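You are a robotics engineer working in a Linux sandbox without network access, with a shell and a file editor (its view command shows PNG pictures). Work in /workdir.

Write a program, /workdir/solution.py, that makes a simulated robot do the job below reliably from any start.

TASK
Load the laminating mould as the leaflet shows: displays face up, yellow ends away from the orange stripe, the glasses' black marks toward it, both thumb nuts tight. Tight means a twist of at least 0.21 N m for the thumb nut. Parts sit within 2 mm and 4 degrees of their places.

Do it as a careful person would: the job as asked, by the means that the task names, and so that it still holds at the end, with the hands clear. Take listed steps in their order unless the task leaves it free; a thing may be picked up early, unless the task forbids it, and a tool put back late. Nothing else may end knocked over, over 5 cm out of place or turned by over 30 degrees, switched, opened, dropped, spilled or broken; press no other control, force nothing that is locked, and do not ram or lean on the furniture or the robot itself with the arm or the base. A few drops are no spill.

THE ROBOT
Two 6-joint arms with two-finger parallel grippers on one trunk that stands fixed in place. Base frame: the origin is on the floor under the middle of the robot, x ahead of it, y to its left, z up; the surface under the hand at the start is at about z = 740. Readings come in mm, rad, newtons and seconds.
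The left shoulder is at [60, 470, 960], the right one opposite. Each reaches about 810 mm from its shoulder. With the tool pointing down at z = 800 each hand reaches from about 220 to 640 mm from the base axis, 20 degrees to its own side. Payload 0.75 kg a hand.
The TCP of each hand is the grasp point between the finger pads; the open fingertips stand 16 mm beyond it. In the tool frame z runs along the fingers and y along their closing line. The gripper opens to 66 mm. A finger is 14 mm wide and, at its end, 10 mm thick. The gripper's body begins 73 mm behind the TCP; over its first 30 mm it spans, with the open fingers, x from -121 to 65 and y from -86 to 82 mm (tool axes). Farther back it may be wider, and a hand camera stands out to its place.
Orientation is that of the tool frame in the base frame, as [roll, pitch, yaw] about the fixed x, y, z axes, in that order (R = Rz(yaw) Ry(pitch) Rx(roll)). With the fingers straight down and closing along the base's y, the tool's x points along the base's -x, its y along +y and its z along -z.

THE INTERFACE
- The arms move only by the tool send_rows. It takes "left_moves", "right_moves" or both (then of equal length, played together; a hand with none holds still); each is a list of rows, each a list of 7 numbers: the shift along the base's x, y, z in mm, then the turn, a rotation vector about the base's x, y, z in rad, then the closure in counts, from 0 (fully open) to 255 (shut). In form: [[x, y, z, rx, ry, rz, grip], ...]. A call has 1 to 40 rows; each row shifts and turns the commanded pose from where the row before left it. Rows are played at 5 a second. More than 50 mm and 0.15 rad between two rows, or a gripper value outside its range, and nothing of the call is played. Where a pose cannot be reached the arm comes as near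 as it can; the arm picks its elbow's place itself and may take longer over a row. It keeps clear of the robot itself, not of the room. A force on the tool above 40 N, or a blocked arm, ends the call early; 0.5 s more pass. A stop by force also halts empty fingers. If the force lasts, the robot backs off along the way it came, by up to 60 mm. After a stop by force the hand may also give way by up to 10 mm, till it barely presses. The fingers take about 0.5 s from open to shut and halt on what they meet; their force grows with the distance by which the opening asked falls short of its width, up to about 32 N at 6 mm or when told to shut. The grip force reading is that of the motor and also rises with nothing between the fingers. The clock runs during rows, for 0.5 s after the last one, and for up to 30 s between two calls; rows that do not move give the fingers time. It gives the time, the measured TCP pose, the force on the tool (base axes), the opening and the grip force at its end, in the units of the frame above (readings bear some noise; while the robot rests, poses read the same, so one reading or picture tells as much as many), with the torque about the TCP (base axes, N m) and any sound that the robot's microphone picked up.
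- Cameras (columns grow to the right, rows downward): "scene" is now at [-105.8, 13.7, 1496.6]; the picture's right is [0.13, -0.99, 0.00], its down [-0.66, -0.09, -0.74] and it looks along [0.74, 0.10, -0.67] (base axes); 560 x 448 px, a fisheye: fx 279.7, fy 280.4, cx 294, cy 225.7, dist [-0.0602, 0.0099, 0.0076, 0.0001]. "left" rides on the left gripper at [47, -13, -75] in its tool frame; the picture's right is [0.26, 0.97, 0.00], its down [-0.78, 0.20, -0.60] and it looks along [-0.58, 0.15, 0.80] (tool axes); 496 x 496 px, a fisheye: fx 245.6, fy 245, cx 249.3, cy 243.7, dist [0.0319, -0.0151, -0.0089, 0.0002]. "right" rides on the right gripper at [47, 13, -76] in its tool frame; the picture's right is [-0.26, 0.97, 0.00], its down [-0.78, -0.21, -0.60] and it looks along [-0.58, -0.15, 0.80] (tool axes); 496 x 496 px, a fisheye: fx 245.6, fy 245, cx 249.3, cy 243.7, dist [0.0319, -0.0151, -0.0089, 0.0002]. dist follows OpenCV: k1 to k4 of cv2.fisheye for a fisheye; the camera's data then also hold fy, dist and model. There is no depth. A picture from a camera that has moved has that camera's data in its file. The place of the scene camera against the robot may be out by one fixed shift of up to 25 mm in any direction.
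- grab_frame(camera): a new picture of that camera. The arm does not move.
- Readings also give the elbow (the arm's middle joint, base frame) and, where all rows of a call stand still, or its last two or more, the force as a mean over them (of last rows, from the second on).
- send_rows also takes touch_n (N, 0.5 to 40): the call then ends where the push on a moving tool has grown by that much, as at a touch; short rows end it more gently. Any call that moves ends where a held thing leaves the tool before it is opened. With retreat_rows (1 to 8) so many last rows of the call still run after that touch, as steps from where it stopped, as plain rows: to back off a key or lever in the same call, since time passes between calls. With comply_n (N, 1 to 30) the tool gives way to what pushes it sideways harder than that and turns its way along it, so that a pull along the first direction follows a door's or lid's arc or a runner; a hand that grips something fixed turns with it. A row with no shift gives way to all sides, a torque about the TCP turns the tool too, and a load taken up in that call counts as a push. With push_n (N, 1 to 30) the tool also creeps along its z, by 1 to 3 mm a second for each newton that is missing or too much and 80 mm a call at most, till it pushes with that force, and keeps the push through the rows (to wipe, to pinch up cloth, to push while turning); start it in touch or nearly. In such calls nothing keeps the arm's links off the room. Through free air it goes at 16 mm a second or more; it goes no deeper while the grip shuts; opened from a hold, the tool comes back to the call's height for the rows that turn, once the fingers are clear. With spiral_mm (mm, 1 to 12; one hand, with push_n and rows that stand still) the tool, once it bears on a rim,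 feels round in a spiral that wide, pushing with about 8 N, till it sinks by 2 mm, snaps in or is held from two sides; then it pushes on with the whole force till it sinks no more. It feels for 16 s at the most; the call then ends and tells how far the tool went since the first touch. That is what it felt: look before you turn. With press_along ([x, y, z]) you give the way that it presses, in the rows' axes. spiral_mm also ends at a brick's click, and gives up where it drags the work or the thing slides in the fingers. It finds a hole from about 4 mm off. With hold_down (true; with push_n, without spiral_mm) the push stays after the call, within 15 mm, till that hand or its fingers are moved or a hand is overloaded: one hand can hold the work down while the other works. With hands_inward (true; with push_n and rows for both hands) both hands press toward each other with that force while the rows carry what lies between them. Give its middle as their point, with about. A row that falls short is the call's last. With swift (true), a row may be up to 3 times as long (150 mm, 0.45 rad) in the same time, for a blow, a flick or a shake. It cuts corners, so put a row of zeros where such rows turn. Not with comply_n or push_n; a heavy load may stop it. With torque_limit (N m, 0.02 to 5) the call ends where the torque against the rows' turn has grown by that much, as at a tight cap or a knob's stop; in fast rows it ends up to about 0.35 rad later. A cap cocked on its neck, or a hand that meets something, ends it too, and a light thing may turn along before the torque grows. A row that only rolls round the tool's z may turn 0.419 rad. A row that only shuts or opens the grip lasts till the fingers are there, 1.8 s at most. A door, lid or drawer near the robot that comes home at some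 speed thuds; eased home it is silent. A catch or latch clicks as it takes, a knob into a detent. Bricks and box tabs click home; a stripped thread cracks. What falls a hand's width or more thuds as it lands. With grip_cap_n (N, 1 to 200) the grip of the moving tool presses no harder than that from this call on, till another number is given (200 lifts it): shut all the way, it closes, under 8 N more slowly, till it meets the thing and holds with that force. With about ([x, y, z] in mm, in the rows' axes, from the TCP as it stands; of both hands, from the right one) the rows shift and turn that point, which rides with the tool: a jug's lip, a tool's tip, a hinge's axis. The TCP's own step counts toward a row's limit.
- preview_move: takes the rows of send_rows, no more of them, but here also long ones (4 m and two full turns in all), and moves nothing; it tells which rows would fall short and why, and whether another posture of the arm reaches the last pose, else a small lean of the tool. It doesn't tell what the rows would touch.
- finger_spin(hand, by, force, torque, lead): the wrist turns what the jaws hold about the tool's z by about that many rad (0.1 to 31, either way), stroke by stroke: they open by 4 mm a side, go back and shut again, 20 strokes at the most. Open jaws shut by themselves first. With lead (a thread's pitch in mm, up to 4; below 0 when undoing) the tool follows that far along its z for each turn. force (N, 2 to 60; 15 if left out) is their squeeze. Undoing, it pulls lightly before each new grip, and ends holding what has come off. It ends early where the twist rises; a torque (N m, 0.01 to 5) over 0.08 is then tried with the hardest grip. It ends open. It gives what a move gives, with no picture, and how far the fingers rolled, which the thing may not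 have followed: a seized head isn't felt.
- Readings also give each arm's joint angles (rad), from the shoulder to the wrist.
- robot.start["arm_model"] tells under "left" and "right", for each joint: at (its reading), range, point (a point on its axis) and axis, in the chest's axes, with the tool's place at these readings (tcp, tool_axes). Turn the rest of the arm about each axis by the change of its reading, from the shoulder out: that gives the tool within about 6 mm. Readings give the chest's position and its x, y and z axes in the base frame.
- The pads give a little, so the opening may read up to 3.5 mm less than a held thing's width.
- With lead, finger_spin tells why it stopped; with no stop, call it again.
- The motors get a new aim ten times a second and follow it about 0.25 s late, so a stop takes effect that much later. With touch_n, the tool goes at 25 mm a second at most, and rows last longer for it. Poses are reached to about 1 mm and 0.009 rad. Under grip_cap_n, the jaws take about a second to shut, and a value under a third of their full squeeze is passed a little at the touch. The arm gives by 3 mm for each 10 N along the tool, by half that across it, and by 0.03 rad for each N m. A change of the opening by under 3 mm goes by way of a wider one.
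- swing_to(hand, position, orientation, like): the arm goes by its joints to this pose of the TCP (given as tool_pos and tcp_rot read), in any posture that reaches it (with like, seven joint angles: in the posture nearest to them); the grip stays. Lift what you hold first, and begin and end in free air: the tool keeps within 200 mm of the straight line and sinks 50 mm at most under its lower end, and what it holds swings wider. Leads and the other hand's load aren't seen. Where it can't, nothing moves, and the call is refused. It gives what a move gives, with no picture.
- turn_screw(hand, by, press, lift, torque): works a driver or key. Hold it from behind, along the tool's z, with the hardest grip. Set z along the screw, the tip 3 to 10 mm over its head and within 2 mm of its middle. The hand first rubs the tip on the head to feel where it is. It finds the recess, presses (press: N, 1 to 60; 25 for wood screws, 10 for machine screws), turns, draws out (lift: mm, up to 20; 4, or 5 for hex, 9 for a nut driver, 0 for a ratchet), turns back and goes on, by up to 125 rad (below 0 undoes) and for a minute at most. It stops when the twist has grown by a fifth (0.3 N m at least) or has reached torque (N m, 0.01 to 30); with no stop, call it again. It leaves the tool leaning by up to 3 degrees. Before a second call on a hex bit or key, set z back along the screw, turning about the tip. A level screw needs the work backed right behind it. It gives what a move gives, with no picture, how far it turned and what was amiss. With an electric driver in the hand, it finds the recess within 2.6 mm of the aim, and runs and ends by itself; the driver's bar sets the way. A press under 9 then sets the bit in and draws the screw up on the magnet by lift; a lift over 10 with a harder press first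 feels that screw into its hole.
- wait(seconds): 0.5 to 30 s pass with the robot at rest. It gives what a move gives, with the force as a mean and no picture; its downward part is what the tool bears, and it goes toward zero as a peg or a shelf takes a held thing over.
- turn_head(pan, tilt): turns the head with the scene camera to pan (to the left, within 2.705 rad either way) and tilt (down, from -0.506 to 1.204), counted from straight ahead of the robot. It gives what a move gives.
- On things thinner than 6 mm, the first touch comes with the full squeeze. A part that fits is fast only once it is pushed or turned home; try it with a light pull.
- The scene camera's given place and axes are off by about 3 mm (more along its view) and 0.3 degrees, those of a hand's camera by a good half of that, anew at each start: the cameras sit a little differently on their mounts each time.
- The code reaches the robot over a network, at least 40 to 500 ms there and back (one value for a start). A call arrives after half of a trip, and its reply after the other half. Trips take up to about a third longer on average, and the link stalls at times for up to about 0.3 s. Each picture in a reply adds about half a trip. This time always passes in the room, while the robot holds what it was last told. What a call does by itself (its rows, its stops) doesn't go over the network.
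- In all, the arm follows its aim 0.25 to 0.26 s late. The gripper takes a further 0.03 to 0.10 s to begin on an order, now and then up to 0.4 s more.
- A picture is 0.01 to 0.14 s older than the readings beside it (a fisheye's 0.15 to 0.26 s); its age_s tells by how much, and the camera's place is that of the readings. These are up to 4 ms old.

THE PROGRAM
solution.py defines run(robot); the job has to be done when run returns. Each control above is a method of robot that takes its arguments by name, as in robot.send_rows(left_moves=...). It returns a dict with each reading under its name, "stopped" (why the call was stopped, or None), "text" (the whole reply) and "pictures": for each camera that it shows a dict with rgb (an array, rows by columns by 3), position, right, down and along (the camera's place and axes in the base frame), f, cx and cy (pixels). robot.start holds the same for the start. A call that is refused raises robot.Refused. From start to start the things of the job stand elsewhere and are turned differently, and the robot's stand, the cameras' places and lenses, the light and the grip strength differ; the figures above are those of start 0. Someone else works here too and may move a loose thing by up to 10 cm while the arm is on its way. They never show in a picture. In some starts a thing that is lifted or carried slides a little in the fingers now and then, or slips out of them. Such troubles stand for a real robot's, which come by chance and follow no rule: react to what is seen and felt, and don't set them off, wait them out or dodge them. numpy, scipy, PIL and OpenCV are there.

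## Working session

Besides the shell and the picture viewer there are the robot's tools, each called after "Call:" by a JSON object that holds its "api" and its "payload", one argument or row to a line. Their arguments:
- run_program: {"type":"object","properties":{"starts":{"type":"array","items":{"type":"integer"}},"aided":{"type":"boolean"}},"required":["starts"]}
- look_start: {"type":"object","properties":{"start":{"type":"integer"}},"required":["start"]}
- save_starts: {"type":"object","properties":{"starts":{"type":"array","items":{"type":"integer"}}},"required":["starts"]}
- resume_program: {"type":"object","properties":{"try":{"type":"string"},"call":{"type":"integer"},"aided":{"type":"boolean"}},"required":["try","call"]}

Start 0 reads:
time: 0.0
left_tool_pos: [282.6, 60.3, 1074.6]
left_tcp_rot: [3.123, -0.012, 3.139]
left_ft_force: [-0.4, -0.5, 0.2]
left_moment: [0.0, 0.03, -0.02]
left_finger_gap: 66.0
left_grip_force: 0.1
left_joint angles: [1.07, 0.421, 0.0, 0.932, 0.002, 1.81, 1.065]
left_elbow: [141.6, 315.4, 1208.9]
right_tool_pos: [406.5, -292.9, 1049.7]
right_tcp_rot: [-3.131, -0.017, -3.139]
right_ft_force: [0.1, 0.1, -0.1]
right_moment: [0.0, -0.03, 0.0]
right_finger_gap: 65.8
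right_grip_force: 0.1
right_joint angles: [0.473, 0.113, 0.0, 1.464, 0.0, 1.585, 0.469]
right_elbow: [144.1, -428.1, 1250.5]
chest position: [0.2, -1.1, 959.3]
chest axes: [[1.0, 0.0, 0.0], [0.0, 1.0, 0.0], [0.0, 0.0, 1.0]]
head pan, tilt: [0.134, 0.733]
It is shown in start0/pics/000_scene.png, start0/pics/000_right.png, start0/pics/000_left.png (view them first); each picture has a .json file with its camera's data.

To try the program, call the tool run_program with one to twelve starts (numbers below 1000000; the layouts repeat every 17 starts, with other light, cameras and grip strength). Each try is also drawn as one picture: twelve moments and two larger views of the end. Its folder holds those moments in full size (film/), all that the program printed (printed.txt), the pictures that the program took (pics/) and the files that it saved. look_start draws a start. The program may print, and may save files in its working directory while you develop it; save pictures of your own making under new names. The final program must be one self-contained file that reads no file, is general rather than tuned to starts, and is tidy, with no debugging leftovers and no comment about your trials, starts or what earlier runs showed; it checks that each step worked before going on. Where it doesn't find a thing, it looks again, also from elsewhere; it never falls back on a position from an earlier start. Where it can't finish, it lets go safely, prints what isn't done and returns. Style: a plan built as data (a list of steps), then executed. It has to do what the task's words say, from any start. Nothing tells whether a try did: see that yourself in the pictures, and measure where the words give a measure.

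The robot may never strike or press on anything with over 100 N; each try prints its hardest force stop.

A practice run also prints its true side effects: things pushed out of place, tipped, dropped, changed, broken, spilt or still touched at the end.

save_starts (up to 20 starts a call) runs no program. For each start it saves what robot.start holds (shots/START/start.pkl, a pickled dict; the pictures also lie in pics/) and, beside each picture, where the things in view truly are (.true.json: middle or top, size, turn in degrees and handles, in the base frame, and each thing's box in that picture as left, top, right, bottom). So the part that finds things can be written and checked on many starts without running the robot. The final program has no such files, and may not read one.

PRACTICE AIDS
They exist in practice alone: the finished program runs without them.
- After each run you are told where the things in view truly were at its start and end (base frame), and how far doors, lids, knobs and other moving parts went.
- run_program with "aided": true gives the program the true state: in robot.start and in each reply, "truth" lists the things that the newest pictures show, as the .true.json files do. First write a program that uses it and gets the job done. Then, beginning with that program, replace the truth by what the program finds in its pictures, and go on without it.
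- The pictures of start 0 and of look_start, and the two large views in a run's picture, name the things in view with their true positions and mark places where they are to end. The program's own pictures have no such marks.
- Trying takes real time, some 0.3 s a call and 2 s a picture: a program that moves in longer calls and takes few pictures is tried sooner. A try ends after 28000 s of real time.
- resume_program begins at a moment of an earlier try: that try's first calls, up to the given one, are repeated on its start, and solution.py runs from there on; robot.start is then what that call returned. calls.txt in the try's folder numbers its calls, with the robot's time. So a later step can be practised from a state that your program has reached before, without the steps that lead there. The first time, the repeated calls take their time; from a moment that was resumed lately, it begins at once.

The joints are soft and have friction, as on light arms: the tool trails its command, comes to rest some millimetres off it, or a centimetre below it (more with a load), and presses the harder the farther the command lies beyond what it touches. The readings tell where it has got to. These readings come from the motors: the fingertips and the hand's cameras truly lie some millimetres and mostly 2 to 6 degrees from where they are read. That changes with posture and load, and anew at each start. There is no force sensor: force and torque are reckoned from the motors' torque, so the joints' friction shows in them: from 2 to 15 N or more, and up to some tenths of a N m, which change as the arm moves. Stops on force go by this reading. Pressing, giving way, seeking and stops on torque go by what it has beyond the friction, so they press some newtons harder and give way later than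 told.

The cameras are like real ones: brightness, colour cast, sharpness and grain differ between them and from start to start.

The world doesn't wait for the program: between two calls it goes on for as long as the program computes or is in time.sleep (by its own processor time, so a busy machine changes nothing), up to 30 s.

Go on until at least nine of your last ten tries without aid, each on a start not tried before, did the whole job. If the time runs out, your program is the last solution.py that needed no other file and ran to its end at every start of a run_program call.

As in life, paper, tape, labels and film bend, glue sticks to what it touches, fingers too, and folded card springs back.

```bash
cd /workdir; ls -laR . | head -50; cat start0/pics/*.json; nproc; free -g; python3 -c "import cv2, scipy, numpy; print(cv2.__version__, scipy.__version__, numpy.__version__)"; pip list 2>/dev/null
```

```text
.:
total 16
drwxr-xr-x  4 agent agent 4096 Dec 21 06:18 .
drwxr-xr-x 22 root  root  4096 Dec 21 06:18 ..
drwxr-xr-x  2 agent agent 4096 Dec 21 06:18 pics
drwxr-xr-x  3 agent agent 4096 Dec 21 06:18 start0

./pics:
total 8
drwxr-xr-x 2 agent agent 4096 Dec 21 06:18 .
drwxr-xr-x 4 agent agent 4096 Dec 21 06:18 ..

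./start0:
total 12
drwxr-xr-x 3 agent agent 4096 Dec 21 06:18 .
drwxr-xr-x 4 agent agent 4096 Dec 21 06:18 ..
drwxr-xr-x 2 agent agent 4096 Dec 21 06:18 pics

./start0/pics:
total 984
drwxr-xr-x 2 agent agent   4096 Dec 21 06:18 .
drwxr-xr-x 3 agent agent   4096 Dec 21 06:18 ..
-rw-r--r-- 1 agent agent    269 Jan  1  1970 000_left.json
-rw-r--r-- 1 agent agent 331260 Jan  1  1970 000_left.png
-rw-r--r-- 1 agent agent    276 Jan  1  1970 000_right.json
-rw-r--r-- 1 agent agent 321011 Jan  1  1970 000_right.png
-rw-r--r-- 1 agent agent    270 Jan  1  1970 000_scene.json
-rw-r--r-- 1 agent agent 329330 Jan  1  1970 000_scene.png
{"position": [236.7, 46.3, 1150.2], "right": [-0.2518, 0.9676, 0.021], "down": [0.7833, 0.1911, 0.5915], "along": [0.5684, 0.1654, -0.806], "f": 245.6, "cx": 249.3, "cy": 243.7, "fy": 245.0, "dist": [0.0319, -0.0151, -0.0089, 0.0002], "model": "fisheye", "age_s": 0.16}{"position": [359.8, -280.0, 1125.3], "right": [0.2528, 0.9675, -0.0128], "down": [0.7871, -0.1979, 0.5842], "along": [0.5626, -0.1577, -0.8115], "f": 245.6, "cx": 249.3, "cy": 243.7, "fy": 245.0, "dist": [0.0319, -0.0151, -0.0089, 0.0002], "model": "fisheye", "age_s": 0.236}{"position": [-105.8, 13.7, 1496.6], "right": [0.1335, -0.991, 0.0], "down": [-0.6632, -0.0894, -0.7431], "along": [0.7364, 0.0992, -0.6692], "f": 279.7, "cx": 294.0, "cy": 225.7, "fy": 280.4, "dist": [-0.0602, 0.0099, 0.0076, 0.0001], "model": "fisheye", "age_s": 0.19}2
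               total        used        free      shared  buff/cache   available
Mem:               3           0           3           0           0           3
Swap:              0           0           0
4.12.0 1.16.1 2.3.5
```

View /workdir/start0/pics/000_scene.png

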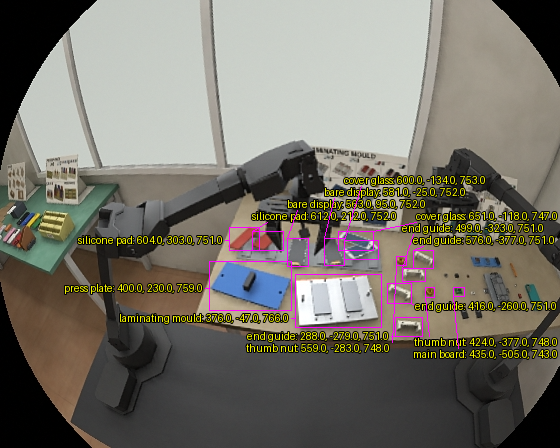

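View /workdir/start0/pics/000_right.png

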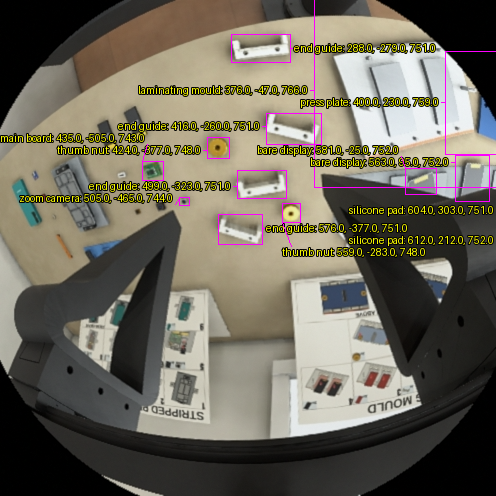

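View /workdir/start0/pics/000_left.png

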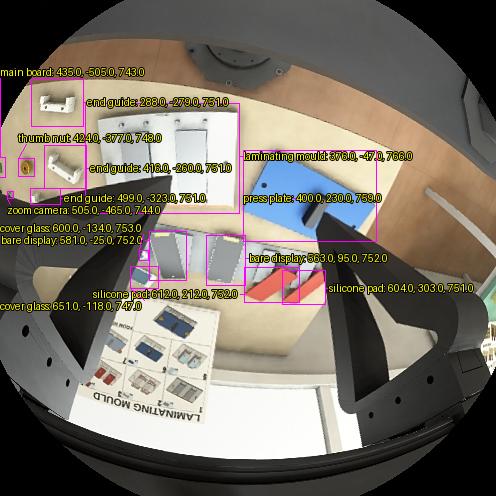

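Call:
{"api": "save_starts", "payload": {
  "starts": [0,1,2,3,4,5,6,7,8,9,10,11,12,13,14,15,16]
}}

```text
shots/0: start.pkl, pics/000_scene.true.json, pics/000_right.true.json, pics/000_left.true.json
shots/1: start.pkl, pics/000_scene.true.json, pics/000_right.true.json, pics/000_left.true.json
shots/2: start.pkl, pics/000_scene.true.json, pics/000_right.true.json, pics/000_left.true.json
shots/3: start.pkl, pics/000_scene.true.json, pics/000_right.true.json, pics/000_left.true.json
shots/4: start.pkl, pics/000_scene.true.json, pics/000_right.true.json, pics/000_left.true.json
shots/5: start.pkl, pics/000_scene.true.json, pics/000_right.true.json, pics/000_left.true.json
shots/6: start.pkl, pics/000_scene.true.json, pics/000_right.true.json, pics/000_left.true.json
shots/7: start.pkl, pics/000_scene.true.json, pics/000_right.true.json, pics/000_left.true.json
shots/8: start.pkl, pics/000_scene.true.json, pics/000_right.true.json, pics/000_left.true.json
shots/9: start.pkl, pics/000_scene.true.json, pics/000_right.true.json, pics/000_left.true.json
shots/10: start.pkl, pics/000_scene.true.json, pics/000_right.true.json, pics/000_left.true.json
shots/11: start.pkl, pics/000_scene.true.json, pics/000_right.true.json, pics/000_left.true.json
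shots/12: start.pkl, pics/000_scene.true.json, pics/000_right.true.json, pics/000_left.true.json
shots/13: start.pkl, pics/000_scene.true.json, pics/000_right.true.json, pics/000_left.true.json
shots/14: start.pkl, pics/000_scene.true.json, pics/000_right.true.json, pics/000_left.true.json
shots/15: start.pkl, pics/000_scene.true.json, pics/000_right.true.json, pics/000_left.true.json
shots/16: start.pkl, pics/000_scene.true.json, pics/000_right.true.json, pics/000_left.true.json
```

```bash
cd /workdir; ls -R shots | head -40; cat shots/0/pics/*scene.true.json; python3 -c "
import pickle
s=pickle.load(open('shots/0/start.pkl','rb'))
for k,v in s.items():
    if k=='pictures': 
        for c,p in v.items(): print(c,{a:(b if a!='rgb' else b.shape) for a,b in p.items()})
    else: print(k,':',v)
"
```

```text
shots:
0
1
10
11
12
13
14
15
16
2
3
4
5
6
7
8
9

shots/0:
pics
start.pkl

shots/0/pics:
000_left.json
000_left.png
000_left.true.json
000_right.json
000_right.png
000_right.true.json
000_scene.json
000_scene.png
000_scene.true.json

shots/1:
pics
start.pkl

shots/1/pics:
000_left.json
{"time_s": 0.0, "things": [{"name": "laminating mould", "centre": [376.0, -47.0, 766.0], "size": [240.0, 170.0, 53.0], "yaw": -79.0, "tilt": 0, "foot_top_z": [740.0, 793.0], "box": [295, 274, 381, 327]}, {"name": "end guide", "centre": [288.0, -279.0, 751.0], "size": [74.0, 28.0, 22.0], "yaw": -94.0, "tilt": 0, "foot_top_z": [740.0, 762.0], "box": [395, 317, 422, 336]}, {"name": "end guide", "centre": [416.0, -260.0, 751.0], "size": [74.0, 28.0, 22.0], "yaw": -114.0, "tilt": 0, "foot_top_z": [740.0, 762.0], "box": [387, 283, 411, 303]}, {"name": "end guide", "centre": [576.0, -377.0, 751.0], "size": [74.0, 28.0, 22.0], "yaw": -120.0, "tilt": 0, "foot_top_z": [740.0, 762.0], "box": [413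, 250, 433, 268]}, {"name": "end guide", "centre": [499.0, -323.0, 751.0], "size": [74.0, 28.0, 22.0], "yaw": -90.0, "tilt": 0, "foot_top_z": [740.0, 762.0], "box": [402, 268, 425, 281]}, {"name": "silicone pad", "centre": [604.0, 303.0, 751.0], "size": [58.0, 126.0, 4.0], "yaw": -115.0, "tilt": 17, "foot_top_z": [740.0, 761.0], "box": [229, 227, 259, 250]}, {"name": "silicone pad", "centre": [612.0, 212.0, 752.0], "size": [58.0, 126.0, 4.0], "yaw": -115.0, "tilt": 9, "foot_top_z": [740.0, 764.0], "box": [252, 231, 283, 250]}, {"name": "bare display", "centre": [563.0, 95.0, 752.0], "size": [58.0, 126.0, 2.0], "yaw": -92.0, "tilt": 0, "foot_top_z": [751.0, 753.0], "box": [287, 238, 308, 266]}, {"name": "bare display", "centre": [581.0, -25.0, 752.0], "size": [58.0, 126.0, 2.0], "yaw": -74.0, "tilt": 0, "foot_top_z": [751.0, 753.0], "box": [324, 238, 344, 265]}, {"name": "cover glass", "centre": [651.0, -118.0, 747.0], "size": [58.0, 126.0, 1.0], "yaw": 155.0, "tilt": 8, "foot_top_z": [740.0, 755.0], "box": [338, 231, 373, 250]}, {"name": "cover glass", "centre": [600.0, -134.0, 753.0], "size": [58.0, 126.0, 1.0], "yaw": 36.0, "tilt": 8, "foot_top_z": [744.0, 762.0], "box": [344, 240, 378, 259]}, {"name": "press plate", "centre": [400.0, 230.0, 759.0], "size": [236.0, 124.0, 38.0], "yaw": 80.0, "tilt": 0, "foot_top_z": [740.0, 778.0], "box": [209, 261, 291, 310]}, {"name": "thumb nut", "centre": [424.0, -377.0, 748.0], "size": [30.0, 30.0, 16.0], "yaw": 51.0, "tilt": 0, "foot_top_z": [740.0, 756.0], "box": [425, 287, 434, 297]}, {"name": "thumb nut", "centre": [559.0, -283.0, 748.0], "size": [30.0, 30.0, 16.0], "yaw": -41.0, "tilt": 0, "foot_top_z": [740.0, 756.0], "box": [396, 256, 406, 265]}, {"name": "zoom camera", "centre": [505.0, -465.0, 744.0], "size": [12.0, 12.0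, 7.0], "yaw": -90.0, "tilt": 0, "foot_top_z": [740.0, 747.0]}, {"name": "main board", "centre": [435.0, -505.0, 743.0], "size": [32.0, 26.0, 6.0], "yaw": -90.0, "tilt": 0, "foot_top_z": [740.0, 745.0], "box": [453, 287, 464, 296]}]}stopped : None
text : time: 0.0
left_tool_pos: [282.6, 60.3, 1074.6]
left_tcp_rot: [3.123, -0.012, 3.139]
left_ft_force: [-0.4, -0.5, 0.2]
left_moment: [0.0, 0.03, -0.02]
left_finger_gap: 66.0
left_grip_force: 0.1
left_joint angles: [1.07, 0.421, 0.0, 0.932, 0.002, 1.81, 1.065]
left_elbow: [141.6, 315.4, 1208.9]
right_tool_pos: [406.5, -292.9, 1049.7]
right_tcp_rot: [-3.131, -0.017, -3.139]
right_ft_force: [0.1, 0.1, -0.1]
right_moment: [0.0, -0.03, 0.0]
right_finger_gap: 65.8
right_grip_force: 0.1
right_joint angles: [0.473, 0.113, 0.0, 1.464, 0.0, 1.585, 0.469]
right_elbow: [144.1, -428.1, 1250.5]
chest position: [0.2, -1.1, 959.3]
chest axes: [[1.0, 0.0, 0.0], [0.0, 1.0, 0.0], [0.0, 0.0, 1.0]]
head pan, tilt: [0.134, 0.733]
time : 0.0
left_tool_pos : [282.6, 60.3, 1074.6]
left_tcp_rot : [3.123, -0.012, 3.139]
left_ft_force : [-0.4, -0.5, 0.2]
left_moment : [0.0, 0.03, -0.02]
left_finger_gap : 66.0
left_grip_force : 0.1
left_joint angles : [1.07, 0.421, 0.0, 0.932, 0.002, 1.81, 1.065]
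left_elbow : [141.6, 315.4, 1208.9]
right_tool_pos : [406.5, -292.9, 1049.7]
right_tcp_rot : [-3.131, -0.017, -3.139]
right_ft_force : [0.1, 0.1, -0.1]
right_moment : [0.0, -0.03, 0.0]
right_finger_gap : 65.8
right_grip_force : 0.1
right_joint angles : [0.473, 0.113, 0.0, 1.464, 0.0, 1.585, 0.469]
right_elbow : [144.1, -428.1, 1250.5]
chest position : [0.2, -1.1, 959.3]
chest axes : [[1.0, 0.0, 0.0], [0.0, 1.0, 0.0], [0.0, 0.0, 1.0]]
head pan, tilt : [0.134, 0.733]
scene {'position': array([-105.8,   13.7, 1496.6]), 'right': array([ 0.1335, -0.991 ,  0.    ]), 'down': array([-0.6632, -0.0894, -0.7431]), 'along': array([ 0.7364,  0.0992, -0.6692]), 'f': 279.7, 'cx': 294.0, 'cy': 225.7, 'fy': 280.4, 'dist': array([-0.0602,  0.0099,  0.0076,  0.0001]), 'model': 'fisheye', 'age_s': 0.19, 'rgb': (448, 560, 3)}
right {'position': array([ 359.8, -280. , 1125.3]), 'right': array([ 0.2528,  0.9675, -0.0128]), 'down': array([ 0.7871, -0.1979,  0.5842]), 'along': array([ 0.5626, -0.1577, -0.8115]), 'f': 245.6, 'cx': 249.3, 'cy': 243.7, 'fy': 245.0, 'dist': array([ 0.0319, -0.0151, -0.0089,  0.0002]), 'model': 'fisheye', 'age_s': 0.236, 'rgb': (496, 496, 3)}
left {'position': array([ 236.7,   46.3, 1150.2]), 'right': array([-0.2518,  0.9676,  0.021 ]), 'down': array([0.7833, 0.1911, 0.5915]), 'along': array([ 0.5684,  0.1654, -0.806 ]), 'f': 245.6, 'cx': 249.3, 'cy': 243.7, 'fy': 245.0, 'dist': array([ 0.0319, -0.0151, -0.0089,  0.0002]), 'model': 'fisheye', 'age_s': 0.16, 'rgb': (496, 496, 3)}
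```

```bash
cd /workdir; python3 -c "
import pickle, json
s=pickle.load(open('shots/0/start.pkl','rb'))
print(s.keys())
print(s.get('arm_model'))
import numpy as np, cv2
ims=[]
for i in range(17):
    im=cv2.imread(f'shots/{i}/pics/000_scene.png')
    ims.append(im)
for k in range(3):
    sub=ims[k*6:k*6+6]
    while len(sub)<6: sub.append(np.zeros_like(ims[0]))
    cv2.imwrite(f'pics/scenes{k}.png',np.vstack([np.hstack(sub[:3]),np.hstack(sub[3:])]))
for i in range(17):
    print('---',i)
    seen={}
    for c in ['scene','left','right']:
        for t in json.load(open(f'shots/{i}/pics/000_{c}.true.json'))['things']:
            seen[(t['name'],tuple(t['centre']))]=t
    for k in sorted(seen):
        t=seen[k]; print(t['name'],t['centre'],t['yaw'],t['tilt'],t['foot_top_z'], t['size'] if i==0 else '')
"
```

```text
dict_keys(['stopped', 'text', 'time', 'left_tool_pos', 'left_tcp_rot', 'left_ft_force', 'left_moment', 'left_finger_gap', 'left_grip_force', 'left_joint angles', 'left_elbow', 'right_tool_pos', 'right_tcp_rot', 'right_ft_force', 'right_moment', 'right_finger_gap', 'right_grip_force', 'right_joint angles', 'right_elbow', 'chest position', 'chest axes', 'head pan, tilt', 'pictures'])
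None
--- 0
bare display [563.0, 95.0, 752.0] -92.0 0 [751.0, 753.0] [58.0, 126.0, 2.0]
bare display [581.0, -25.0, 752.0] -74.0 0 [751.0, 753.0] [58.0, 126.0, 2.0]
cover glass [600.0, -134.0, 753.0] 36.0 8 [744.0, 762.0] [58.0, 126.0, 1.0]
cover glass [651.0, -118.0, 747.0] 155.0 8 [740.0, 755.0] [58.0, 126.0, 1.0]
end guide [288.0, -279.0, 751.0] -94.0 0 [740.0, 762.0] [74.0, 28.0, 22.0]
end guide [416.0, -260.0, 751.0] -114.0 0 [740.0, 762.0] [74.0, 28.0, 22.0]
end guide [499.0, -323.0, 751.0] -90.0 0 [740.0, 762.0] [74.0, 28.0, 22.0]
end guide [576.0, -377.0, 751.0] -120.0 0 [740.0, 762.0] [74.0, 28.0, 22.0]
laminating mould [376.0, -47.0, 766.0] -79.0 0 [740.0, 793.0] [240.0, 170.0, 53.0]
main board [435.0, -505.0, 743.0] -90.0 0 [740.0, 745.0] [32.0, 26.0, 6.0]
press plate [400.0, 230.0, 759.0] 80.0 0 [740.0, 778.0] [236.0, 124.0, 38.0]
silicone pad [604.0, 303.0, 751.0] -115.0 17 [740.0, 761.0] [58.0, 126.0, 4.0]
silicone pad [612.0, 212.0, 752.0] -115.0 9 [740.0, 764.0] [58.0, 126.0, 4.0]
thumb nut [424.0, -377.0, 748.0] 51.0 0 [740.0, 756.0] [30.0, 30.0, 16.0]
thumb nut [559.0, -283.0, 748.0] -41.0 0 [740.0, 756.0] [30.0, 30.0, 16.0]
zoom camera [505.0, -465.0, 744.0] -90.0 0 [740.0, 747.0] [12.0, 12.0, 7.0]
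--- 1
bare display [533.0, 211.0, 754.0] -27.0 0 [752.0, 755.0] 
bare display [661.0, 383.0, 741.0] -176.0 0 [740.0, 742.0] 
battery cell [345.0, -305.0, 743.0] -84.0 0 [740.0, 745.0] 
cover glass [551.0, 183.0, 752.0] 81.0 0 [751.0, 752.0] 
cover glass [634.0, 354.0, 749.0] -68.0 6 [741.0, 757.0] 
end guide [309.0, -55.0, 751.0] -164.0 0 [740.0, 762.0] 
end guide [367.0, -129.0, 751.0] 163.0 0 [740.0, 762.0] 
end guide [524.0, -125.0, 751.0] -67.0 0 [740.0, 762.0] 
end guide [606.0, -86.0, 751.0] -44.0 0 [740.0, 762.0] 
laminating mould [376.0, 135.0, 766.0] -90.0 0 [740.0, 793.0] 
press plate [381.0, 405.0, 759.0] -82.0 0 [740.0, 778.0] 
sheet rest [563.0, 250.0, 745.0] -90.0 0 [740.0, 751.0] 
silicone pad [537.0, 432.0, 753.0] 161.0 0 [751.0, 755.0] 
silicone pad [587.0, 86.0, 752.0] 63.0 7 [743.0, 760.0] 
thumb nut [431.0, -72.0, 748.0] -176.0 0 [740.0, 756.0] 
thumb nut [627.0, -163.0, 748.0] 90.0 0 [740.0, 756.0] 
--- 2
bare display [525.0, 31.0, 752.0] 165.0 0 [751.0, 753.0] 
bare display [615.0, 4.0, 752.0] -36.0 10 [740.0, 764.0] 
battery cell [345.0, -405.0, 743.0] -84.0 0 [740.0, 745.0] 
cover glass [545.0, 285.0, 752.0] -77.0 0 [751.0, 752.0] 
cover glass [590.0, -83.0, 752.0] 88.0 0 [751.0, 752.0] 
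end guide [317.0, -197.0, 751.0] 159.0 0 [740.0, 762.0] 
end guide [392.0, -288.0, 751.0] -147.0 0 [740.0, 762.0] 
end guide [422.0, -205.0, 751.0] -1.0 0 [740.0, 762.0] 
end guide [563.0, -282.0, 751.0] 143.0 0 [740.0, 762.0] 
laminating mould [364.0, 21.0, 766.0] -93.0 0 [740.0, 793.0] 
press plate [328.0, 329.0, 759.0] -92.0 0 [740.0, 778.0] 
sheet rest [563.0, 150.0, 745.0] -90.0 0 [740.0, 751.0] 
silicone pad [526.0, 388.0, 753.0] 87.0 0 [751.0, 755.0] 
silicone pad [648.0, 302.0, 749.0] 153.0 15 [740.0, 759.0] 
thumb nut [481.0, -153.0, 748.0] 51.0 0 [740.0, 756.0] 
thumb nut [621.0, -151.0, 748.0] 45.0 0 [740.0, 756.0] 
--- 3
bare display [557.0, 87.0, 754.0] -77.0 0 [752.0, 755.0] 
bare display [623.0, 244.0, 750.0] 122.0 7 [740.0, 760.0] 
battery cell [345.0, -305.0, 743.0] -84.0 0 [740.0, 745.0] 
cover glass [563.0, 108.0, 752.0] -26.0 0 [751.0, 752.0] 
cover glass [618.0, 196.0, 752.0] 171.0 7 [747.0, 758.0] 
end guide [335.0, -58.0, 751.0] 91.0 0 [740.0, 762.0] 
end guide [353.0, -213.0, 751.0] 153.0 0 [740.0, 762.0] 
end guide [503.0, -117.0, 751.0] 151.0 0 [740.0, 762.0] 
end guide [658.0, -86.0, 751.0] -125.0 0 [740.0, 762.0] 
laminating mould [357.0, 159.0, 766.0] -85.0 0 [740.0, 793.0] 
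press plate [375.0, 439.0, 759.0] -75.0 0 [740.0, 778.0] 
sheet rest [557.0, 234.0, 745.0] -90.0 0 [740.0, 751.0] 
silicone pad [555.0, 492.0, 750.0] 63.0 9 [740.0, 761.0] 
silicone pad [633.0, 365.0, 750.0] -112.0 6 [740.0, 759.0] 
thumb nut [435.0, -46.0, 748.0] -46.0 0 [740.0, 756.0] 
thumb nut [489.0, -213.0, 748.0] -97.0 0 [740.0, 756.0] 
--- 4
bare display [566.0, 238.0, 752.0] 64.0 0 [751.0, 753.0] 
bare display [593.0, 58.0, 752.0] 143.0 0 [751.0, 753.0] 
cover glass [585.0, -21.0, 753.0] 65.0 4 [748.0, 758.0] 
cover glass [617.0, 267.0, 756.0] 43.0 3 [751.0, 760.0] 
end guide [326.0, -245.0, 751.0] 162.0 0 [740.0, 762.0] 
end guide [405.0, -305.0, 751.0] 179.0 0 [740.0, 762.0] 
end guide [442.0, -170.0, 751.0] 74.0 0 [740.0, 762.0] 
end guide [520.0, -191.0, 751.0] 100.0 0 [740.0, 762.0] 
laminating mould [364.0, 34.0, 766.0] -86.0 0 [740.0, 793.0] 
press plate [341.0, 335.0, 759.0] -94.0 0 [740.0, 778.0] 
sheet rest [555.0, 173.0, 745.0] -93.0 0 [740.0, 751.0] 
silicone pad [513.0, 130.0, 753.0] 6.0 0 [751.0, 755.0] 
silicone pad [640.0, 289.0, 749.0] 23.0 7 [740.0, 758.0] 
thumb nut [608.0, -153.0, 748.0] -178.0 0 [740.0, 756.0] 
thumb nut [629.0, -264.0, 748.0] 134.0 0 [740.0, 756.0] 
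--- 5
bare display [562.0, -97.0, 754.0] -178.0 2 [751.0, 757.0] 
bare display [605.0, -216.0, 752.0] 79.0 0 [751.0, 753.0] 
battery cell [345.0, -505.0, 743.0] -84.0 0 [740.0, 745.0] 
cover glass [625.0, -155.0, 755.0] 35.0 9 [745.0, 766.0] 
cover glass [627.0, -115.0, 752.0] 55.0 0 [751.0, 752.0] 
end guide [322.0, -416.0, 751.0] -3.0 0 [740.0, 762.0] 
end guide [332.0, -345.0, 751.0] -169.0 0 [740.0, 762.0] 
end guide [465.0, -419.0, 751.0] 93.0 0 [740.0, 762.0] 
end guide [492.0, -323.0, 751.0] 149.0 0 [740.0, 762.0] 
laminating mould [374.0, -105.0, 766.0] -99.0 0 [740.0, 793.0] 
main board [435.0, -505.0, 743.0] -90.0 0 [740.0, 745.0] 
press plate [423.0, 167.0, 759.0] -94.0 0 [740.0, 778.0] 
silicone pad [595.0, 248.0, 752.0] -83.0 17 [740.0, 765.0] 
silicone pad [605.0, 161.0, 752.0] -95.0 10 [744.0, 760.0] 
thumb nut [316.0, -285.0, 748.0] 136.0 0 [740.0, 756.0] 
thumb nut [620.0, -320.0, 748.0] -135.0 0 [740.0, 756.0] 
--- 6
bare display [574.0, -8.0, 752.0] -139.0 0 [751.0, 753.0] 
bare display [663.0, 138.0, 741.0] -164.0 0 [740.0, 742.0] 
battery cell [345.0, -455.0, 743.0] -84.0 0 [740.0, 745.0] 
cover glass [555.0, 157.0, 752.0] -86.0 0 [751.0, 752.0] 
cover glass [652.0, -72.0, 743.0] 9.0 3 [740.0, 746.0] 
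end guide [298.0, -224.0, 751.0] -55.0 0 [740.0, 762.0] 
end guide [307.0, -341.0, 751.0] -43.0 0 [740.0, 762.0] 
end guide [396.0, -185.0, 751.0] 171.0 0 [740.0, 762.0] 
end guide [415.0, -302.0, 751.0] -118.0 0 [740.0, 762.0] 
laminating mould [361.0, -8.0, 766.0] -90.0 0 [740.0, 793.0] 
press plate [409.0, 281.0, 759.0] -88.0 0 [740.0, 778.0] 
sheet rest [563.0, 100.0, 745.0] -90.0 0 [740.0, 751.0] 
silicone pad [591.0, 70.0, 753.0] 60.0 0 [751.0, 755.0] 
silicone pad [621.0, 365.0, 750.0] 119.0 8 [740.0, 760.0] 
thumb nut [524.0, -238.0, 748.0] 104.0 0 [740.0, 756.0] 
thumb nut [541.0, -365.0, 748.0] -166.0 0 [740.0, 756.0] 
--- 7
bare display [564.0, 9.0, 754.0] -21.0 0 [752.0, 755.0] 
bare display [667.0, 109.0, 741.0] 179.0 0 [740.0, 742.0] 
cover glass [544.0, -39.0, 752.0] 0.0 0 [751.0, 752.0] 
cover glass [547.0, 283.0, 754.0] -134.0 4 [749.0, 759.0] 
end guide [293.0, -204.0, 751.0] -85.0 0 [740.0, 762.0] 
end guide [368.0, -305.0, 751.0] 111.0 0 [740.0, 762.0] 
end guide [474.0, -275.0, 751.0] 1.0 0 [740.0, 762.0] 
end guide [702.0, -166.0, 751.0] -172.0 0 [740.0, 762.0] 
laminating mould [390.0, 7.0, 766.0] -91.0 0 [740.0, 793.0] 
press plate [342.0, 270.0, 759.0] -84.0 0 [740.0, 778.0] 
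sheet rest [552.0, 127.0, 745.0] -90.0 0 [740.0, 751.0] 
silicone pad [568.0, 398.0, 749.0] 124.0 7 [740.0, 759.0] 
silicone pad [592.0, 298.0, 753.0] -169.0 0 [751.0, 755.0] 
thumb nut [528.0, -223.0, 748.0] -90.0 0 [740.0, 756.0] 
thumb nut [590.0, -235.0, 748.0] -46.0 0 [740.0, 756.0] 
--- 8
bare display [609.0, -127.0, 749.0] 117.0 7 [740.0, 758.0] 
bare display [668.0, 122.0, 741.0] 12.0 0 [740.0, 742.0] 
cover glass [520.0, 172.0, 752.0] 121.0 0 [751.0, 752.0] 
cover glass [543.0, 57.0, 752.0] 93.0 0 [751.0, 752.0] 
end guide [409.0, -378.0, 751.0] -141.0 0 [740.0, 762.0] 
end guide [444.0, -287.0, 751.0] -87.0 0 [740.0, 762.0] 
end guide [636.0, -284.0, 751.0] 168.0 0 [740.0, 762.0] 
end guide [738.0, -338.0, 751.0] 15.0 0 [740.0, 762.0] 
laminating mould [364.0, -91.0, 766.0] -87.0 0 [740.0, 793.0] 
main board [435.0, -505.0, 743.0] -90.0 0 [740.0, 745.0] 
press plate [356.0, 222.0, 759.0] 84.0 0 [740.0, 778.0] 
silicone pad [590.0, 220.0, 752.0] 101.0 9 [740.0, 765.0] 
silicone pad [617.0, 315.0, 749.0] -95.0 13 [740.0, 757.0] 
thumb nut [379.0, -282.0, 748.0] 67.0 0 [740.0, 756.0] 
thumb nut [517.0, -276.0, 748.0] 90.0 0 [740.0, 756.0] 
zoom camera [505.0, -465.0, 744.0] -90.0 0 [740.0, 747.0] 
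--- 9
bare display [499.0, -49.0, 754.0] 75.0 1 [752.0, 756.0] 
bare display [571.0, -7.0, 752.0] -124.0 0 [751.0, 753.0] 
battery cell [295.0, -405.0, 743.0] -84.0 0 [740.0, 745.0] 
cover glass [519.0, 30.0, 754.0] 99.0 3 [749.0, 759.0] 
cover glass [521.0, -61.0, 752.0] -122.0 0 [751.0, 753.0] 
end guide [332.0, -204.0, 751.0] -34.0 0 [740.0, 762.0] 
end guide [356.0, -130.0, 751.0] -167.0 0 [740.0, 762.0] 
end guide [488.0, -180.0, 751.0] -103.0 0 [740.0, 762.0] 
end guide [614.0, -266.0, 751.0] -65.0 0 [740.0, 762.0] 
laminating mould [330.0, 25.0, 766.0] -90.0 0 [740.0, 793.0] 
press plate [331.0, 316.0, 759.0] -81.0 0 [740.0, 778.0] 
sheet rest [522.0, 148.0, 745.0] -92.0 0 [740.0, 751.0] 
silicone pad [587.0, 439.0, 744.0] -142.0 3 [739.0, 750.0] 
silicone pad [588.0, 271.0, 751.0] -126.0 8 [740.0, 762.0] 
thumb nut [398.0, -309.0, 748.0] 85.0 0 [740.0, 756.0] 
thumb nut [627.0, -115.0, 748.0] 129.0 0 [740.0, 756.0] 
--- 10
bare display [591.0, 6.0, 749.0] -33.0 8 [740.0, 759.0] 
bare display [593.0, 163.0, 751.0] 119.0 8 [741.0, 761.0] 
battery cell [345.0, -405.0, 743.0] -84.0 0 [740.0, 745.0] 
cover glass [597.0, 137.0, 749.0] -106.0 8 [740.0, 759.0] 
cover glass [637.0, 261.0, 741.0] -174.0 0 [740.0, 741.0] 
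end guide [317.0, -313.0, 751.0] 102.0 0 [740.0, 762.0] 
end guide [350.0, -174.0, 751.0] 96.0 0 [740.0, 762.0] 
end guide [516.0, -297.0, 751.0] 121.0 0 [740.0, 762.0] 
end guide [519.0, -138.0, 751.0] -179.0 0 [740.0, 762.0] 
laminating mould [357.0, 35.0, 766.0] -87.0 0 [740.0, 793.0] 
press plate [357.0, 307.0, 759.0] 90.0 0 [740.0, 778.0] 
sheet rest [534.0, 169.0, 745.0] -93.0 0 [740.0, 751.0] 
silicone pad [545.0, 394.0, 753.0] -95.0 0 [751.0, 755.0] 
silicone pad [612.0, 291.0, 750.0] 76.0 7 [740.0, 760.0] 
thumb nut [446.0, -250.0, 748.0] 120.0 0 [740.0, 756.0] 
thumb nut [614.0, -208.0, 748.0] 105.0 0 [740.0, 756.0] 
--- 11
bare display [515.0, 151.0, 752.0] -174.0 17 [740.0, 763.0] 
bare display [580.0, -46.0, 752.0] -4.0 0 [751.0, 753.0] 
battery cell [345.0, -405.0, 743.0] -84.0 0 [740.0, 745.0] 
cover glass [610.0, 36.0, 751.0] 97.0 12 [740.0, 762.0] 
cover glass [646.0, 224.0, 750.0] 92.0 8 [740.0, 760.0] 
end guide [301.0, -269.0, 751.0] -1.0 0 [740.0, 762.0] 
end guide [398.0, -281.0, 751.0] 117.0 0 [740.0, 762.0] 
end guide [492.0, -167.0, 751.0] 108.0 0 [740.0, 762.0] 
end guide [628.0, -338.0, 751.0] -59.0 0 [740.0, 762.0] 
laminating mould [366.0, 38.0, 766.0] -90.0 0 [740.0, 793.0] 
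press plate [395.0, 299.0, 759.0] -88.0 0 [740.0, 778.0] 
sheet rest [563.0, 150.0, 745.0] -90.0 0 [740.0, 751.0] 
silicone pad [618.0, 283.0, 752.0] 101.0 8 [740.0, 763.0] 
silicone pad [648.0, 418.0, 748.0] -92.0 11 [740.0, 755.0] 
thumb nut [329.0, -162.0, 748.0] -158.0 0 [740.0, 756.0] 
thumb nut [683.0, -178.0, 748.0] -105.0 0 [740.0, 756.0] 
--- 12
bare display [516.0, 220.0, 750.0] 70.0 8 [740.0, 760.0] 
bare display [625.0, 67.0, 752.0] 49.0 0 [751.0, 753.0] 
battery cell [345.0, -405.0, 743.0] -84.0 0 [740.0, 745.0] 
cover glass [585.0, 60.0, 754.0] -7.0 2 [751.0, 757.0] 
cover glass [657.0, -89.0, 743.0] -176.0 4 [740.0, 746.0] 
end guide [314.0, -183.0, 751.0] -179.0 0 [740.0, 762.0] 
end guide [408.0, -301.0, 751.0] -50.0 0 [740.0, 762.0] 
end guide [410.0, -184.0, 751.0] 82.0 0 [740.0, 762.0] 
end guide [541.0, -284.0, 751.0] 127.0 0 [740.0, 762.0] 
laminating mould [365.0, 31.0, 766.0] -91.0 0 [740.0, 793.0] 
press plate [335.0, 326.0, 759.0] -104.0 0 [740.0, 778.0] 
sheet rest [575.0, 149.0, 745.0] -89.0 0 [740.0, 751.0] 
silicone pad [554.0, 403.0, 750.0] 79.0 12 [740.0, 761.0] 
silicone pad [631.0, 293.0, 751.0] 80.0 8 [740.0, 763.0] 
thumb nut [493.0, -206.0, 748.0] -158.0 0 [740.0, 756.0] 
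thumb nut [672.0, -256.0, 748.0] -114.0 0 [740.0, 756.0] 
--- 13
bare display [507.0, 121.0, 752.0] -64.0 0 [751.0, 753.0] 
bare display [549.0, 4.0, 750.0] -97.0 9 [744.0, 757.0] 
cover glass [501.0, 229.0, 752.0] 45.0 0 [751.0, 752.0] 
cover glass [503.0, 18.0, 754.0] 97.0 8 [745.0, 762.0] 
end guide [303.0, -110.0, 751.0] -84.0 0 [740.0, 762.0] 
end guide [315.0, -231.0, 751.0] 177.0 0 [740.0, 762.0] 
end guide [515.0, -217.0, 751.0] -56.0 0 [740.0, 762.0] 
end guide [571.0, -116.0, 751.0] 141.0 0 [740.0, 762.0] 
laminating mould [327.0, 70.0, 766.0] -88.0 0 [740.0, 793.0] 
main board [385.0, -355.0, 743.0] -90.0 0 [740.0, 745.0] 
press plate [295.0, 372.0, 759.0] -83.0 0 [740.0, 778.0] 
sheet rest [508.0, 204.0, 745.0] -94.0 0 [740.0, 751.0] 
silicone pad [517.0, 338.0, 753.0] -92.0 0 [751.0, 755.0] 
silicone pad [569.0, 427.0, 753.0] 87.0 10 [740.0, 766.0] 
thumb nut [483.0, -130.0, 748.0] 144.0 0 [740.0, 756.0] 
thumb nut [616.0, 161.0, 748.0] 149.0 0 [740.0, 756.0] 
--- 14
bare display [573.0, -78.0, 753.0] 29.0 2 [751.0, 756.0] 
bare display [632.0, 63.0, 749.0] -100.0 7 [740.0, 758.0] 
cover glass [570.0, -142.0, 752.0] 30.0 0 [751.0, 752.0] 
cover glass [636.0, -402.0, 741.0] -155.0 0 [740.0, 741.0] 
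end guide [310.0, -410.0, 751.0] -123.0 0 [740.0, 762.0] 
end guide [432.0, -388.0, 751.0] -61.0 0 [740.0, 762.0] 
end guide [463.0, -290.0, 751.0] 28.0 0 [740.0, 762.0] 
end guide [580.0, -288.0, 751.0] -8.0 0 [740.0, 762.0] 
laminating mould [369.0, -74.0, 766.0] -90.0 0 [740.0, 793.0] 
press plate [353.0, 202.0, 759.0] -89.0 0 [740.0, 778.0] 
sheet rest [561.0, 32.0, 745.0] -83.0 0 [740.0, 751.0] 
silicone pad [535.0, 256.0, 753.0] -85.0 0 [751.0, 755.0] 
silicone pad [626.0, 196.0, 749.0] 153.0 7 [740.0, 757.0] 
thumb nut [367.0, -287.0, 748.0] -49.0 0 [740.0, 756.0] 
thumb nut [717.0, -263.0, 748.0] -143.0 0 [740.0, 756.0] 
zoom camera [505.0, -465.0, 744.0] -90.0 0 [740.0, 747.0] 
--- 15
bare display [605.0, -27.0, 753.0] 52.0 2 [750.0, 757.0] 
bare display [657.0, 162.0, 747.0] 2.0 11 [740.0, 754.0] 
cover glass [583.0, 4.0, 752.0] -25.0 0 [751.0, 752.0] 
cover glass [639.0, 315.0, 750.0] -10.0 13 [740.0, 759.0] 
end guide [325.0, -144.0, 751.0] 22.0 0 [740.0, 762.0] 
end guide [446.0, -258.0, 751.0] -152.0 0 [740.0, 762.0] 
end guide [507.0, -148.0, 751.0] -102.0 0 [740.0, 762.0] 
end guide [533.0, -280.0, 751.0] 84.0 0 [740.0, 762.0] 
laminating mould [371.0, 37.0, 766.0] -95.0 0 [740.0, 793.0] 
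press plate [382.0, 336.0, 759.0] -94.0 0 [740.0, 778.0] 
silicone pad [544.0, 401.0, 753.0] 104.0 0 [751.0, 755.0] 
silicone pad [555.0, 320.0, 755.0] 88.0 5 [747.0, 763.0] 
thumb nut [421.0, -159.0, 748.0] -125.0 0 [740.0, 756.0] 
thumb nut [652.0, -144.0, 748.0] -175.0 0 [740.0, 756.0] 
--- 16
bare display [627.0, -35.0, 752.0] -174.0 0 [751.0, 753.0] 
bare display [636.0, 186.0, 750.0] 118.0 8 [740.0, 761.0] 
cover glass [562.0, 147.0, 753.0] -178.0 3 [751.0, 755.0] 
cover glass [632.0, 110.0, 752.0] -106.0 0 [751.0, 752.0] 
end guide [301.0, -177.0, 751.0] 169.0 0 [740.0, 762.0] 
end guide [443.0, -147.0, 751.0] 22.0 0 [740.0, 762.0] 
end guide [507.0, -272.0, 751.0] 117.0 0 [740.0, 762.0] 
end guide [589.0, -216.0, 751.0] 75.0 0 [740.0, 762.0] 
laminating mould [380.0, 25.0, 766.0] -90.0 0 [740.0, 793.0] 
press plate [386.0, 325.0, 759.0] 108.0 0 [740.0, 778.0] 
silicone pad [547.0, 72.0, 755.0] -21.0 3 [750.0, 760.0] 
silicone pad [609.0, 433.0, 745.0] 90.0 5 [740.0, 749.0] 
thumb nut [440.0, -209.0, 748.0] -83.0 0 [740.0, 756.0] 
thumb nut [651.0, -225.0, 748.0] -133.0 0 [740.0, 756.0] 
```

Call:
{"api": "look_start", "payload": {
  "start": 1
}}

```text
time: 0.0
left_tool_pos: [419.7, 307.6, 1007.1]
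left_tcp_rot: [3.134, -0.018, -3.14]
left_ft_force: [0.0, 0.6, 0.0]
left_moment: [-0.02, 0.0, 0.01]
left_finger_gap: 66.0
left_grip_force: 0.1
left_joint angles: [0.421, 0.145, 0.0, 1.566, 0.0, 1.452, 0.419]
left_elbow: [153.7, 427.8, 1247.5]
right_tool_pos: [277.7, -83.3, 1079.7]
right_tcp_rot: [-3.124, -0.009, -3.136]
right_ft_force: [0.3, 0.6, 0.4]
right_moment: [-0.02, 0.02, 0.02]
right_finger_gap: 66.0
right_grip_force: 0.0
right_joint angles: [1.059, 0.326, 0.0, 1.065, 0.002, 1.772, 1.052]
right_elbow: [135.6, -335.7, 1224.4]
chest position: [-0.9, -0.9, 959.5]
chest axes: [[1.0, 0.0, 0.0], [0.0, 1.0, 0.0], [0.0, 0.0, 1.0]]
head pan, tilt: [0.246, 0.642]
pictures: runs/002_start1/pics/000_scene.png, runs/002_start1/pics/000_right.png, runs/002_start1/pics/000_left.png
```

View /workdir/pics/scenes0.png

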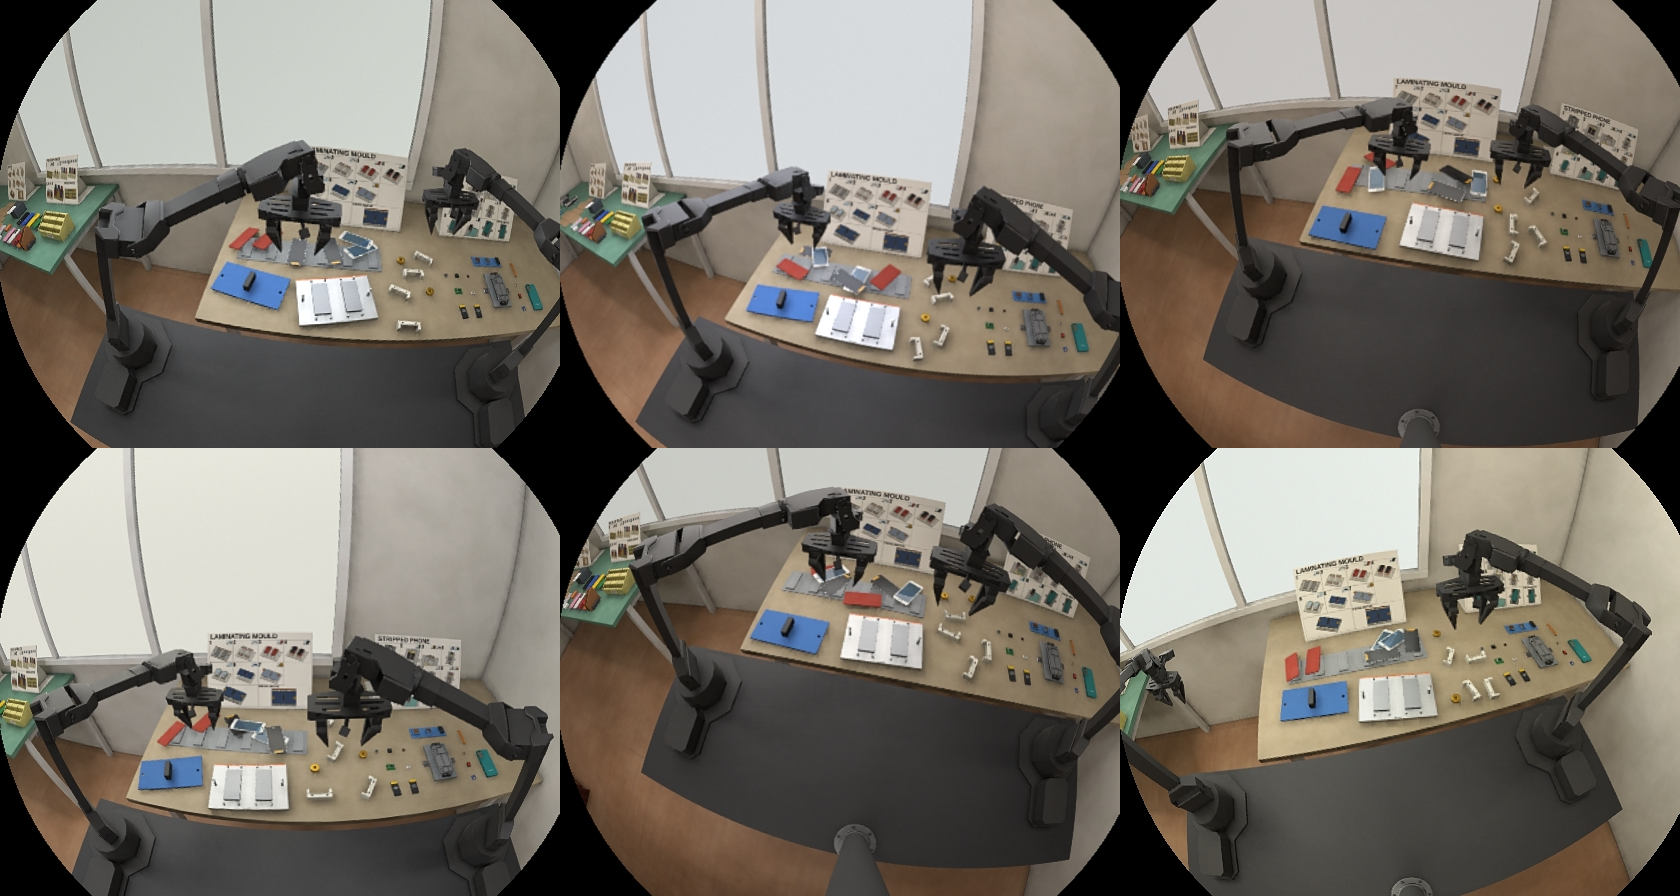

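View /workdir/pics/scenes1.png

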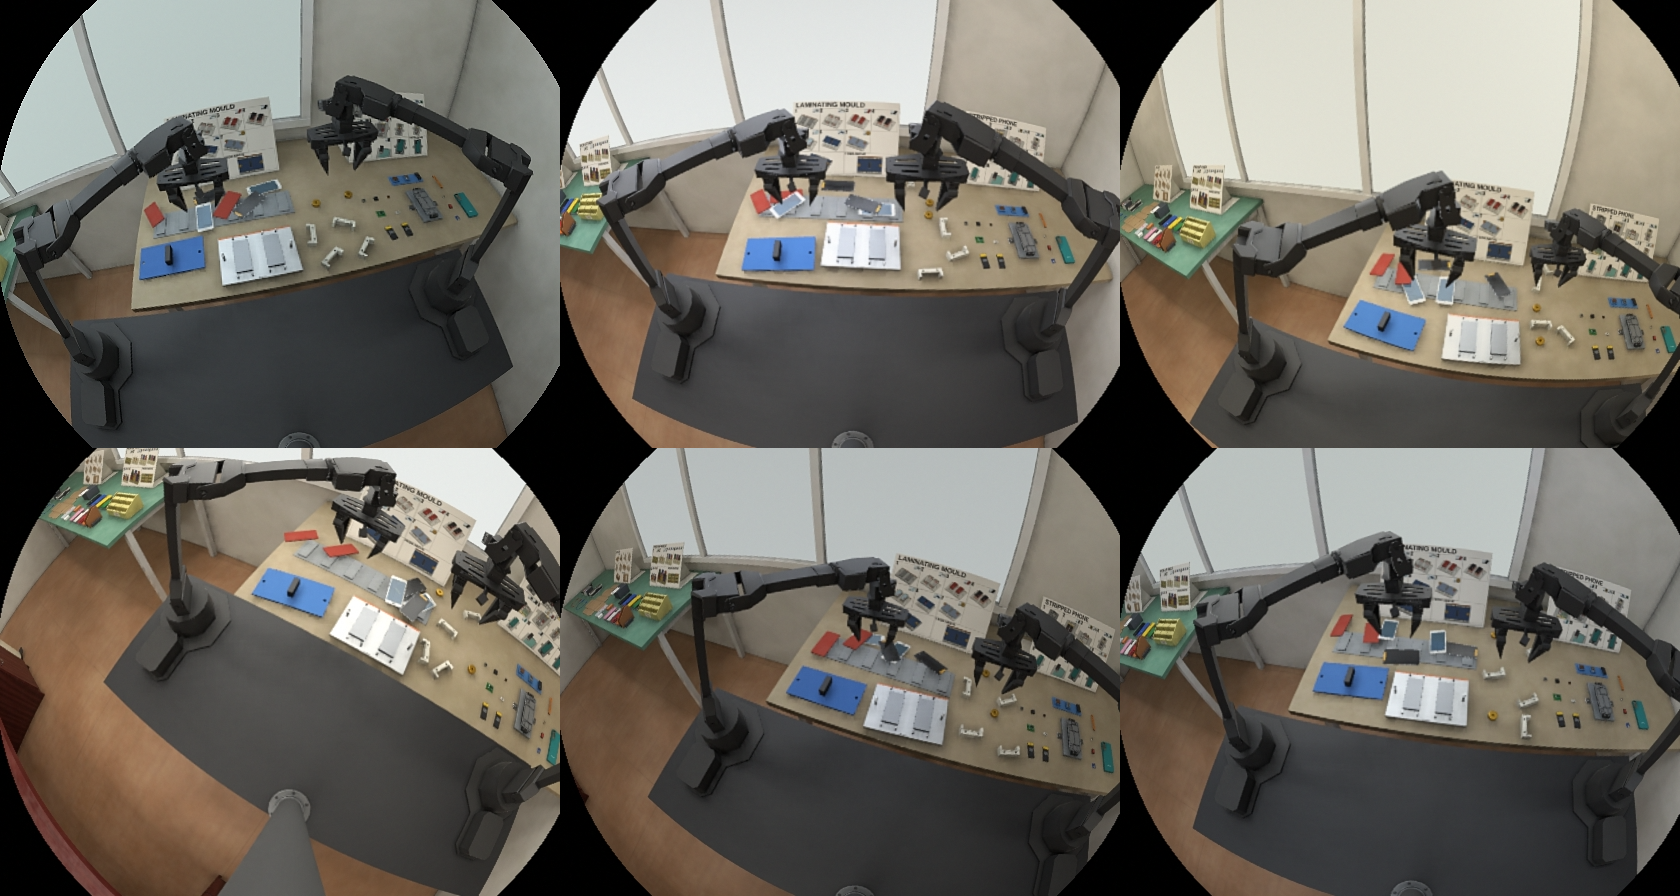

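```bash
cd /workdir; cat > solution.py <<'EOF'
import numpy as np, pickle
from scipy.spatial.transform import Rotation as Rot

def run(robot):
    st = {'r': robot.start}
    cmd = {h: (np.array(robot.start[h+'_tool_pos'],float), Rot.from_euler('xyz', robot.start[h+'_tcp_rot'])) for h in ('left','right')}
    log=[]
    print(robot.start.keys())
    def go(h, p, R, g=0):
        p0,R0 = cmd[h]
        d = np.array(p,float)-p0; w=(R*R0.inv()).as_rotvec()
        n=int(max(np.linalg.norm(d)/30, np.linalg.norm(w)/0.1))+1
        rows=[[*(d/n),*(w/n),g]]*n
        r=robot.send_rows(**{h+'_moves':[list(map(float,x)) for x in rows]})
        cmd[h]=(np.array(p,float),R)
        print(r['text']); print(r.keys(), r['pictures'].keys())
        log.append(r)
        return r
    down=Rot.from_matrix(np.diag([-1,1,-1.]))
    def look(h):
        r=robot.grab_frame(camera=h); log.append(r); print(r['text']); return r
    go('right',[400,-400,1050],down)
    for y,z,x,pit in [(150,960,560,-0.6),(150,900,600,-0.7),(50,900,620,-0.7),(250,900,620,-0.7),(150,950,640,-0.7)]:
        go('left',[x,y,z],Rot.from_rotvec([0,pit,0])*down)
        look('left')
    go('left',[400,150,950],down); look('left')
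    go('left',[380,135,900],Rot.from_rotvec([0,0.5,0])*down); look('left')
    go('left',[500,250,900],Rot.from_rotvec([0,0.4,0])*down); look('left')
    look('scene')
    pickle.dump(log,open('log.pkl','wb'))
EOF
```

```text
(no output)
```

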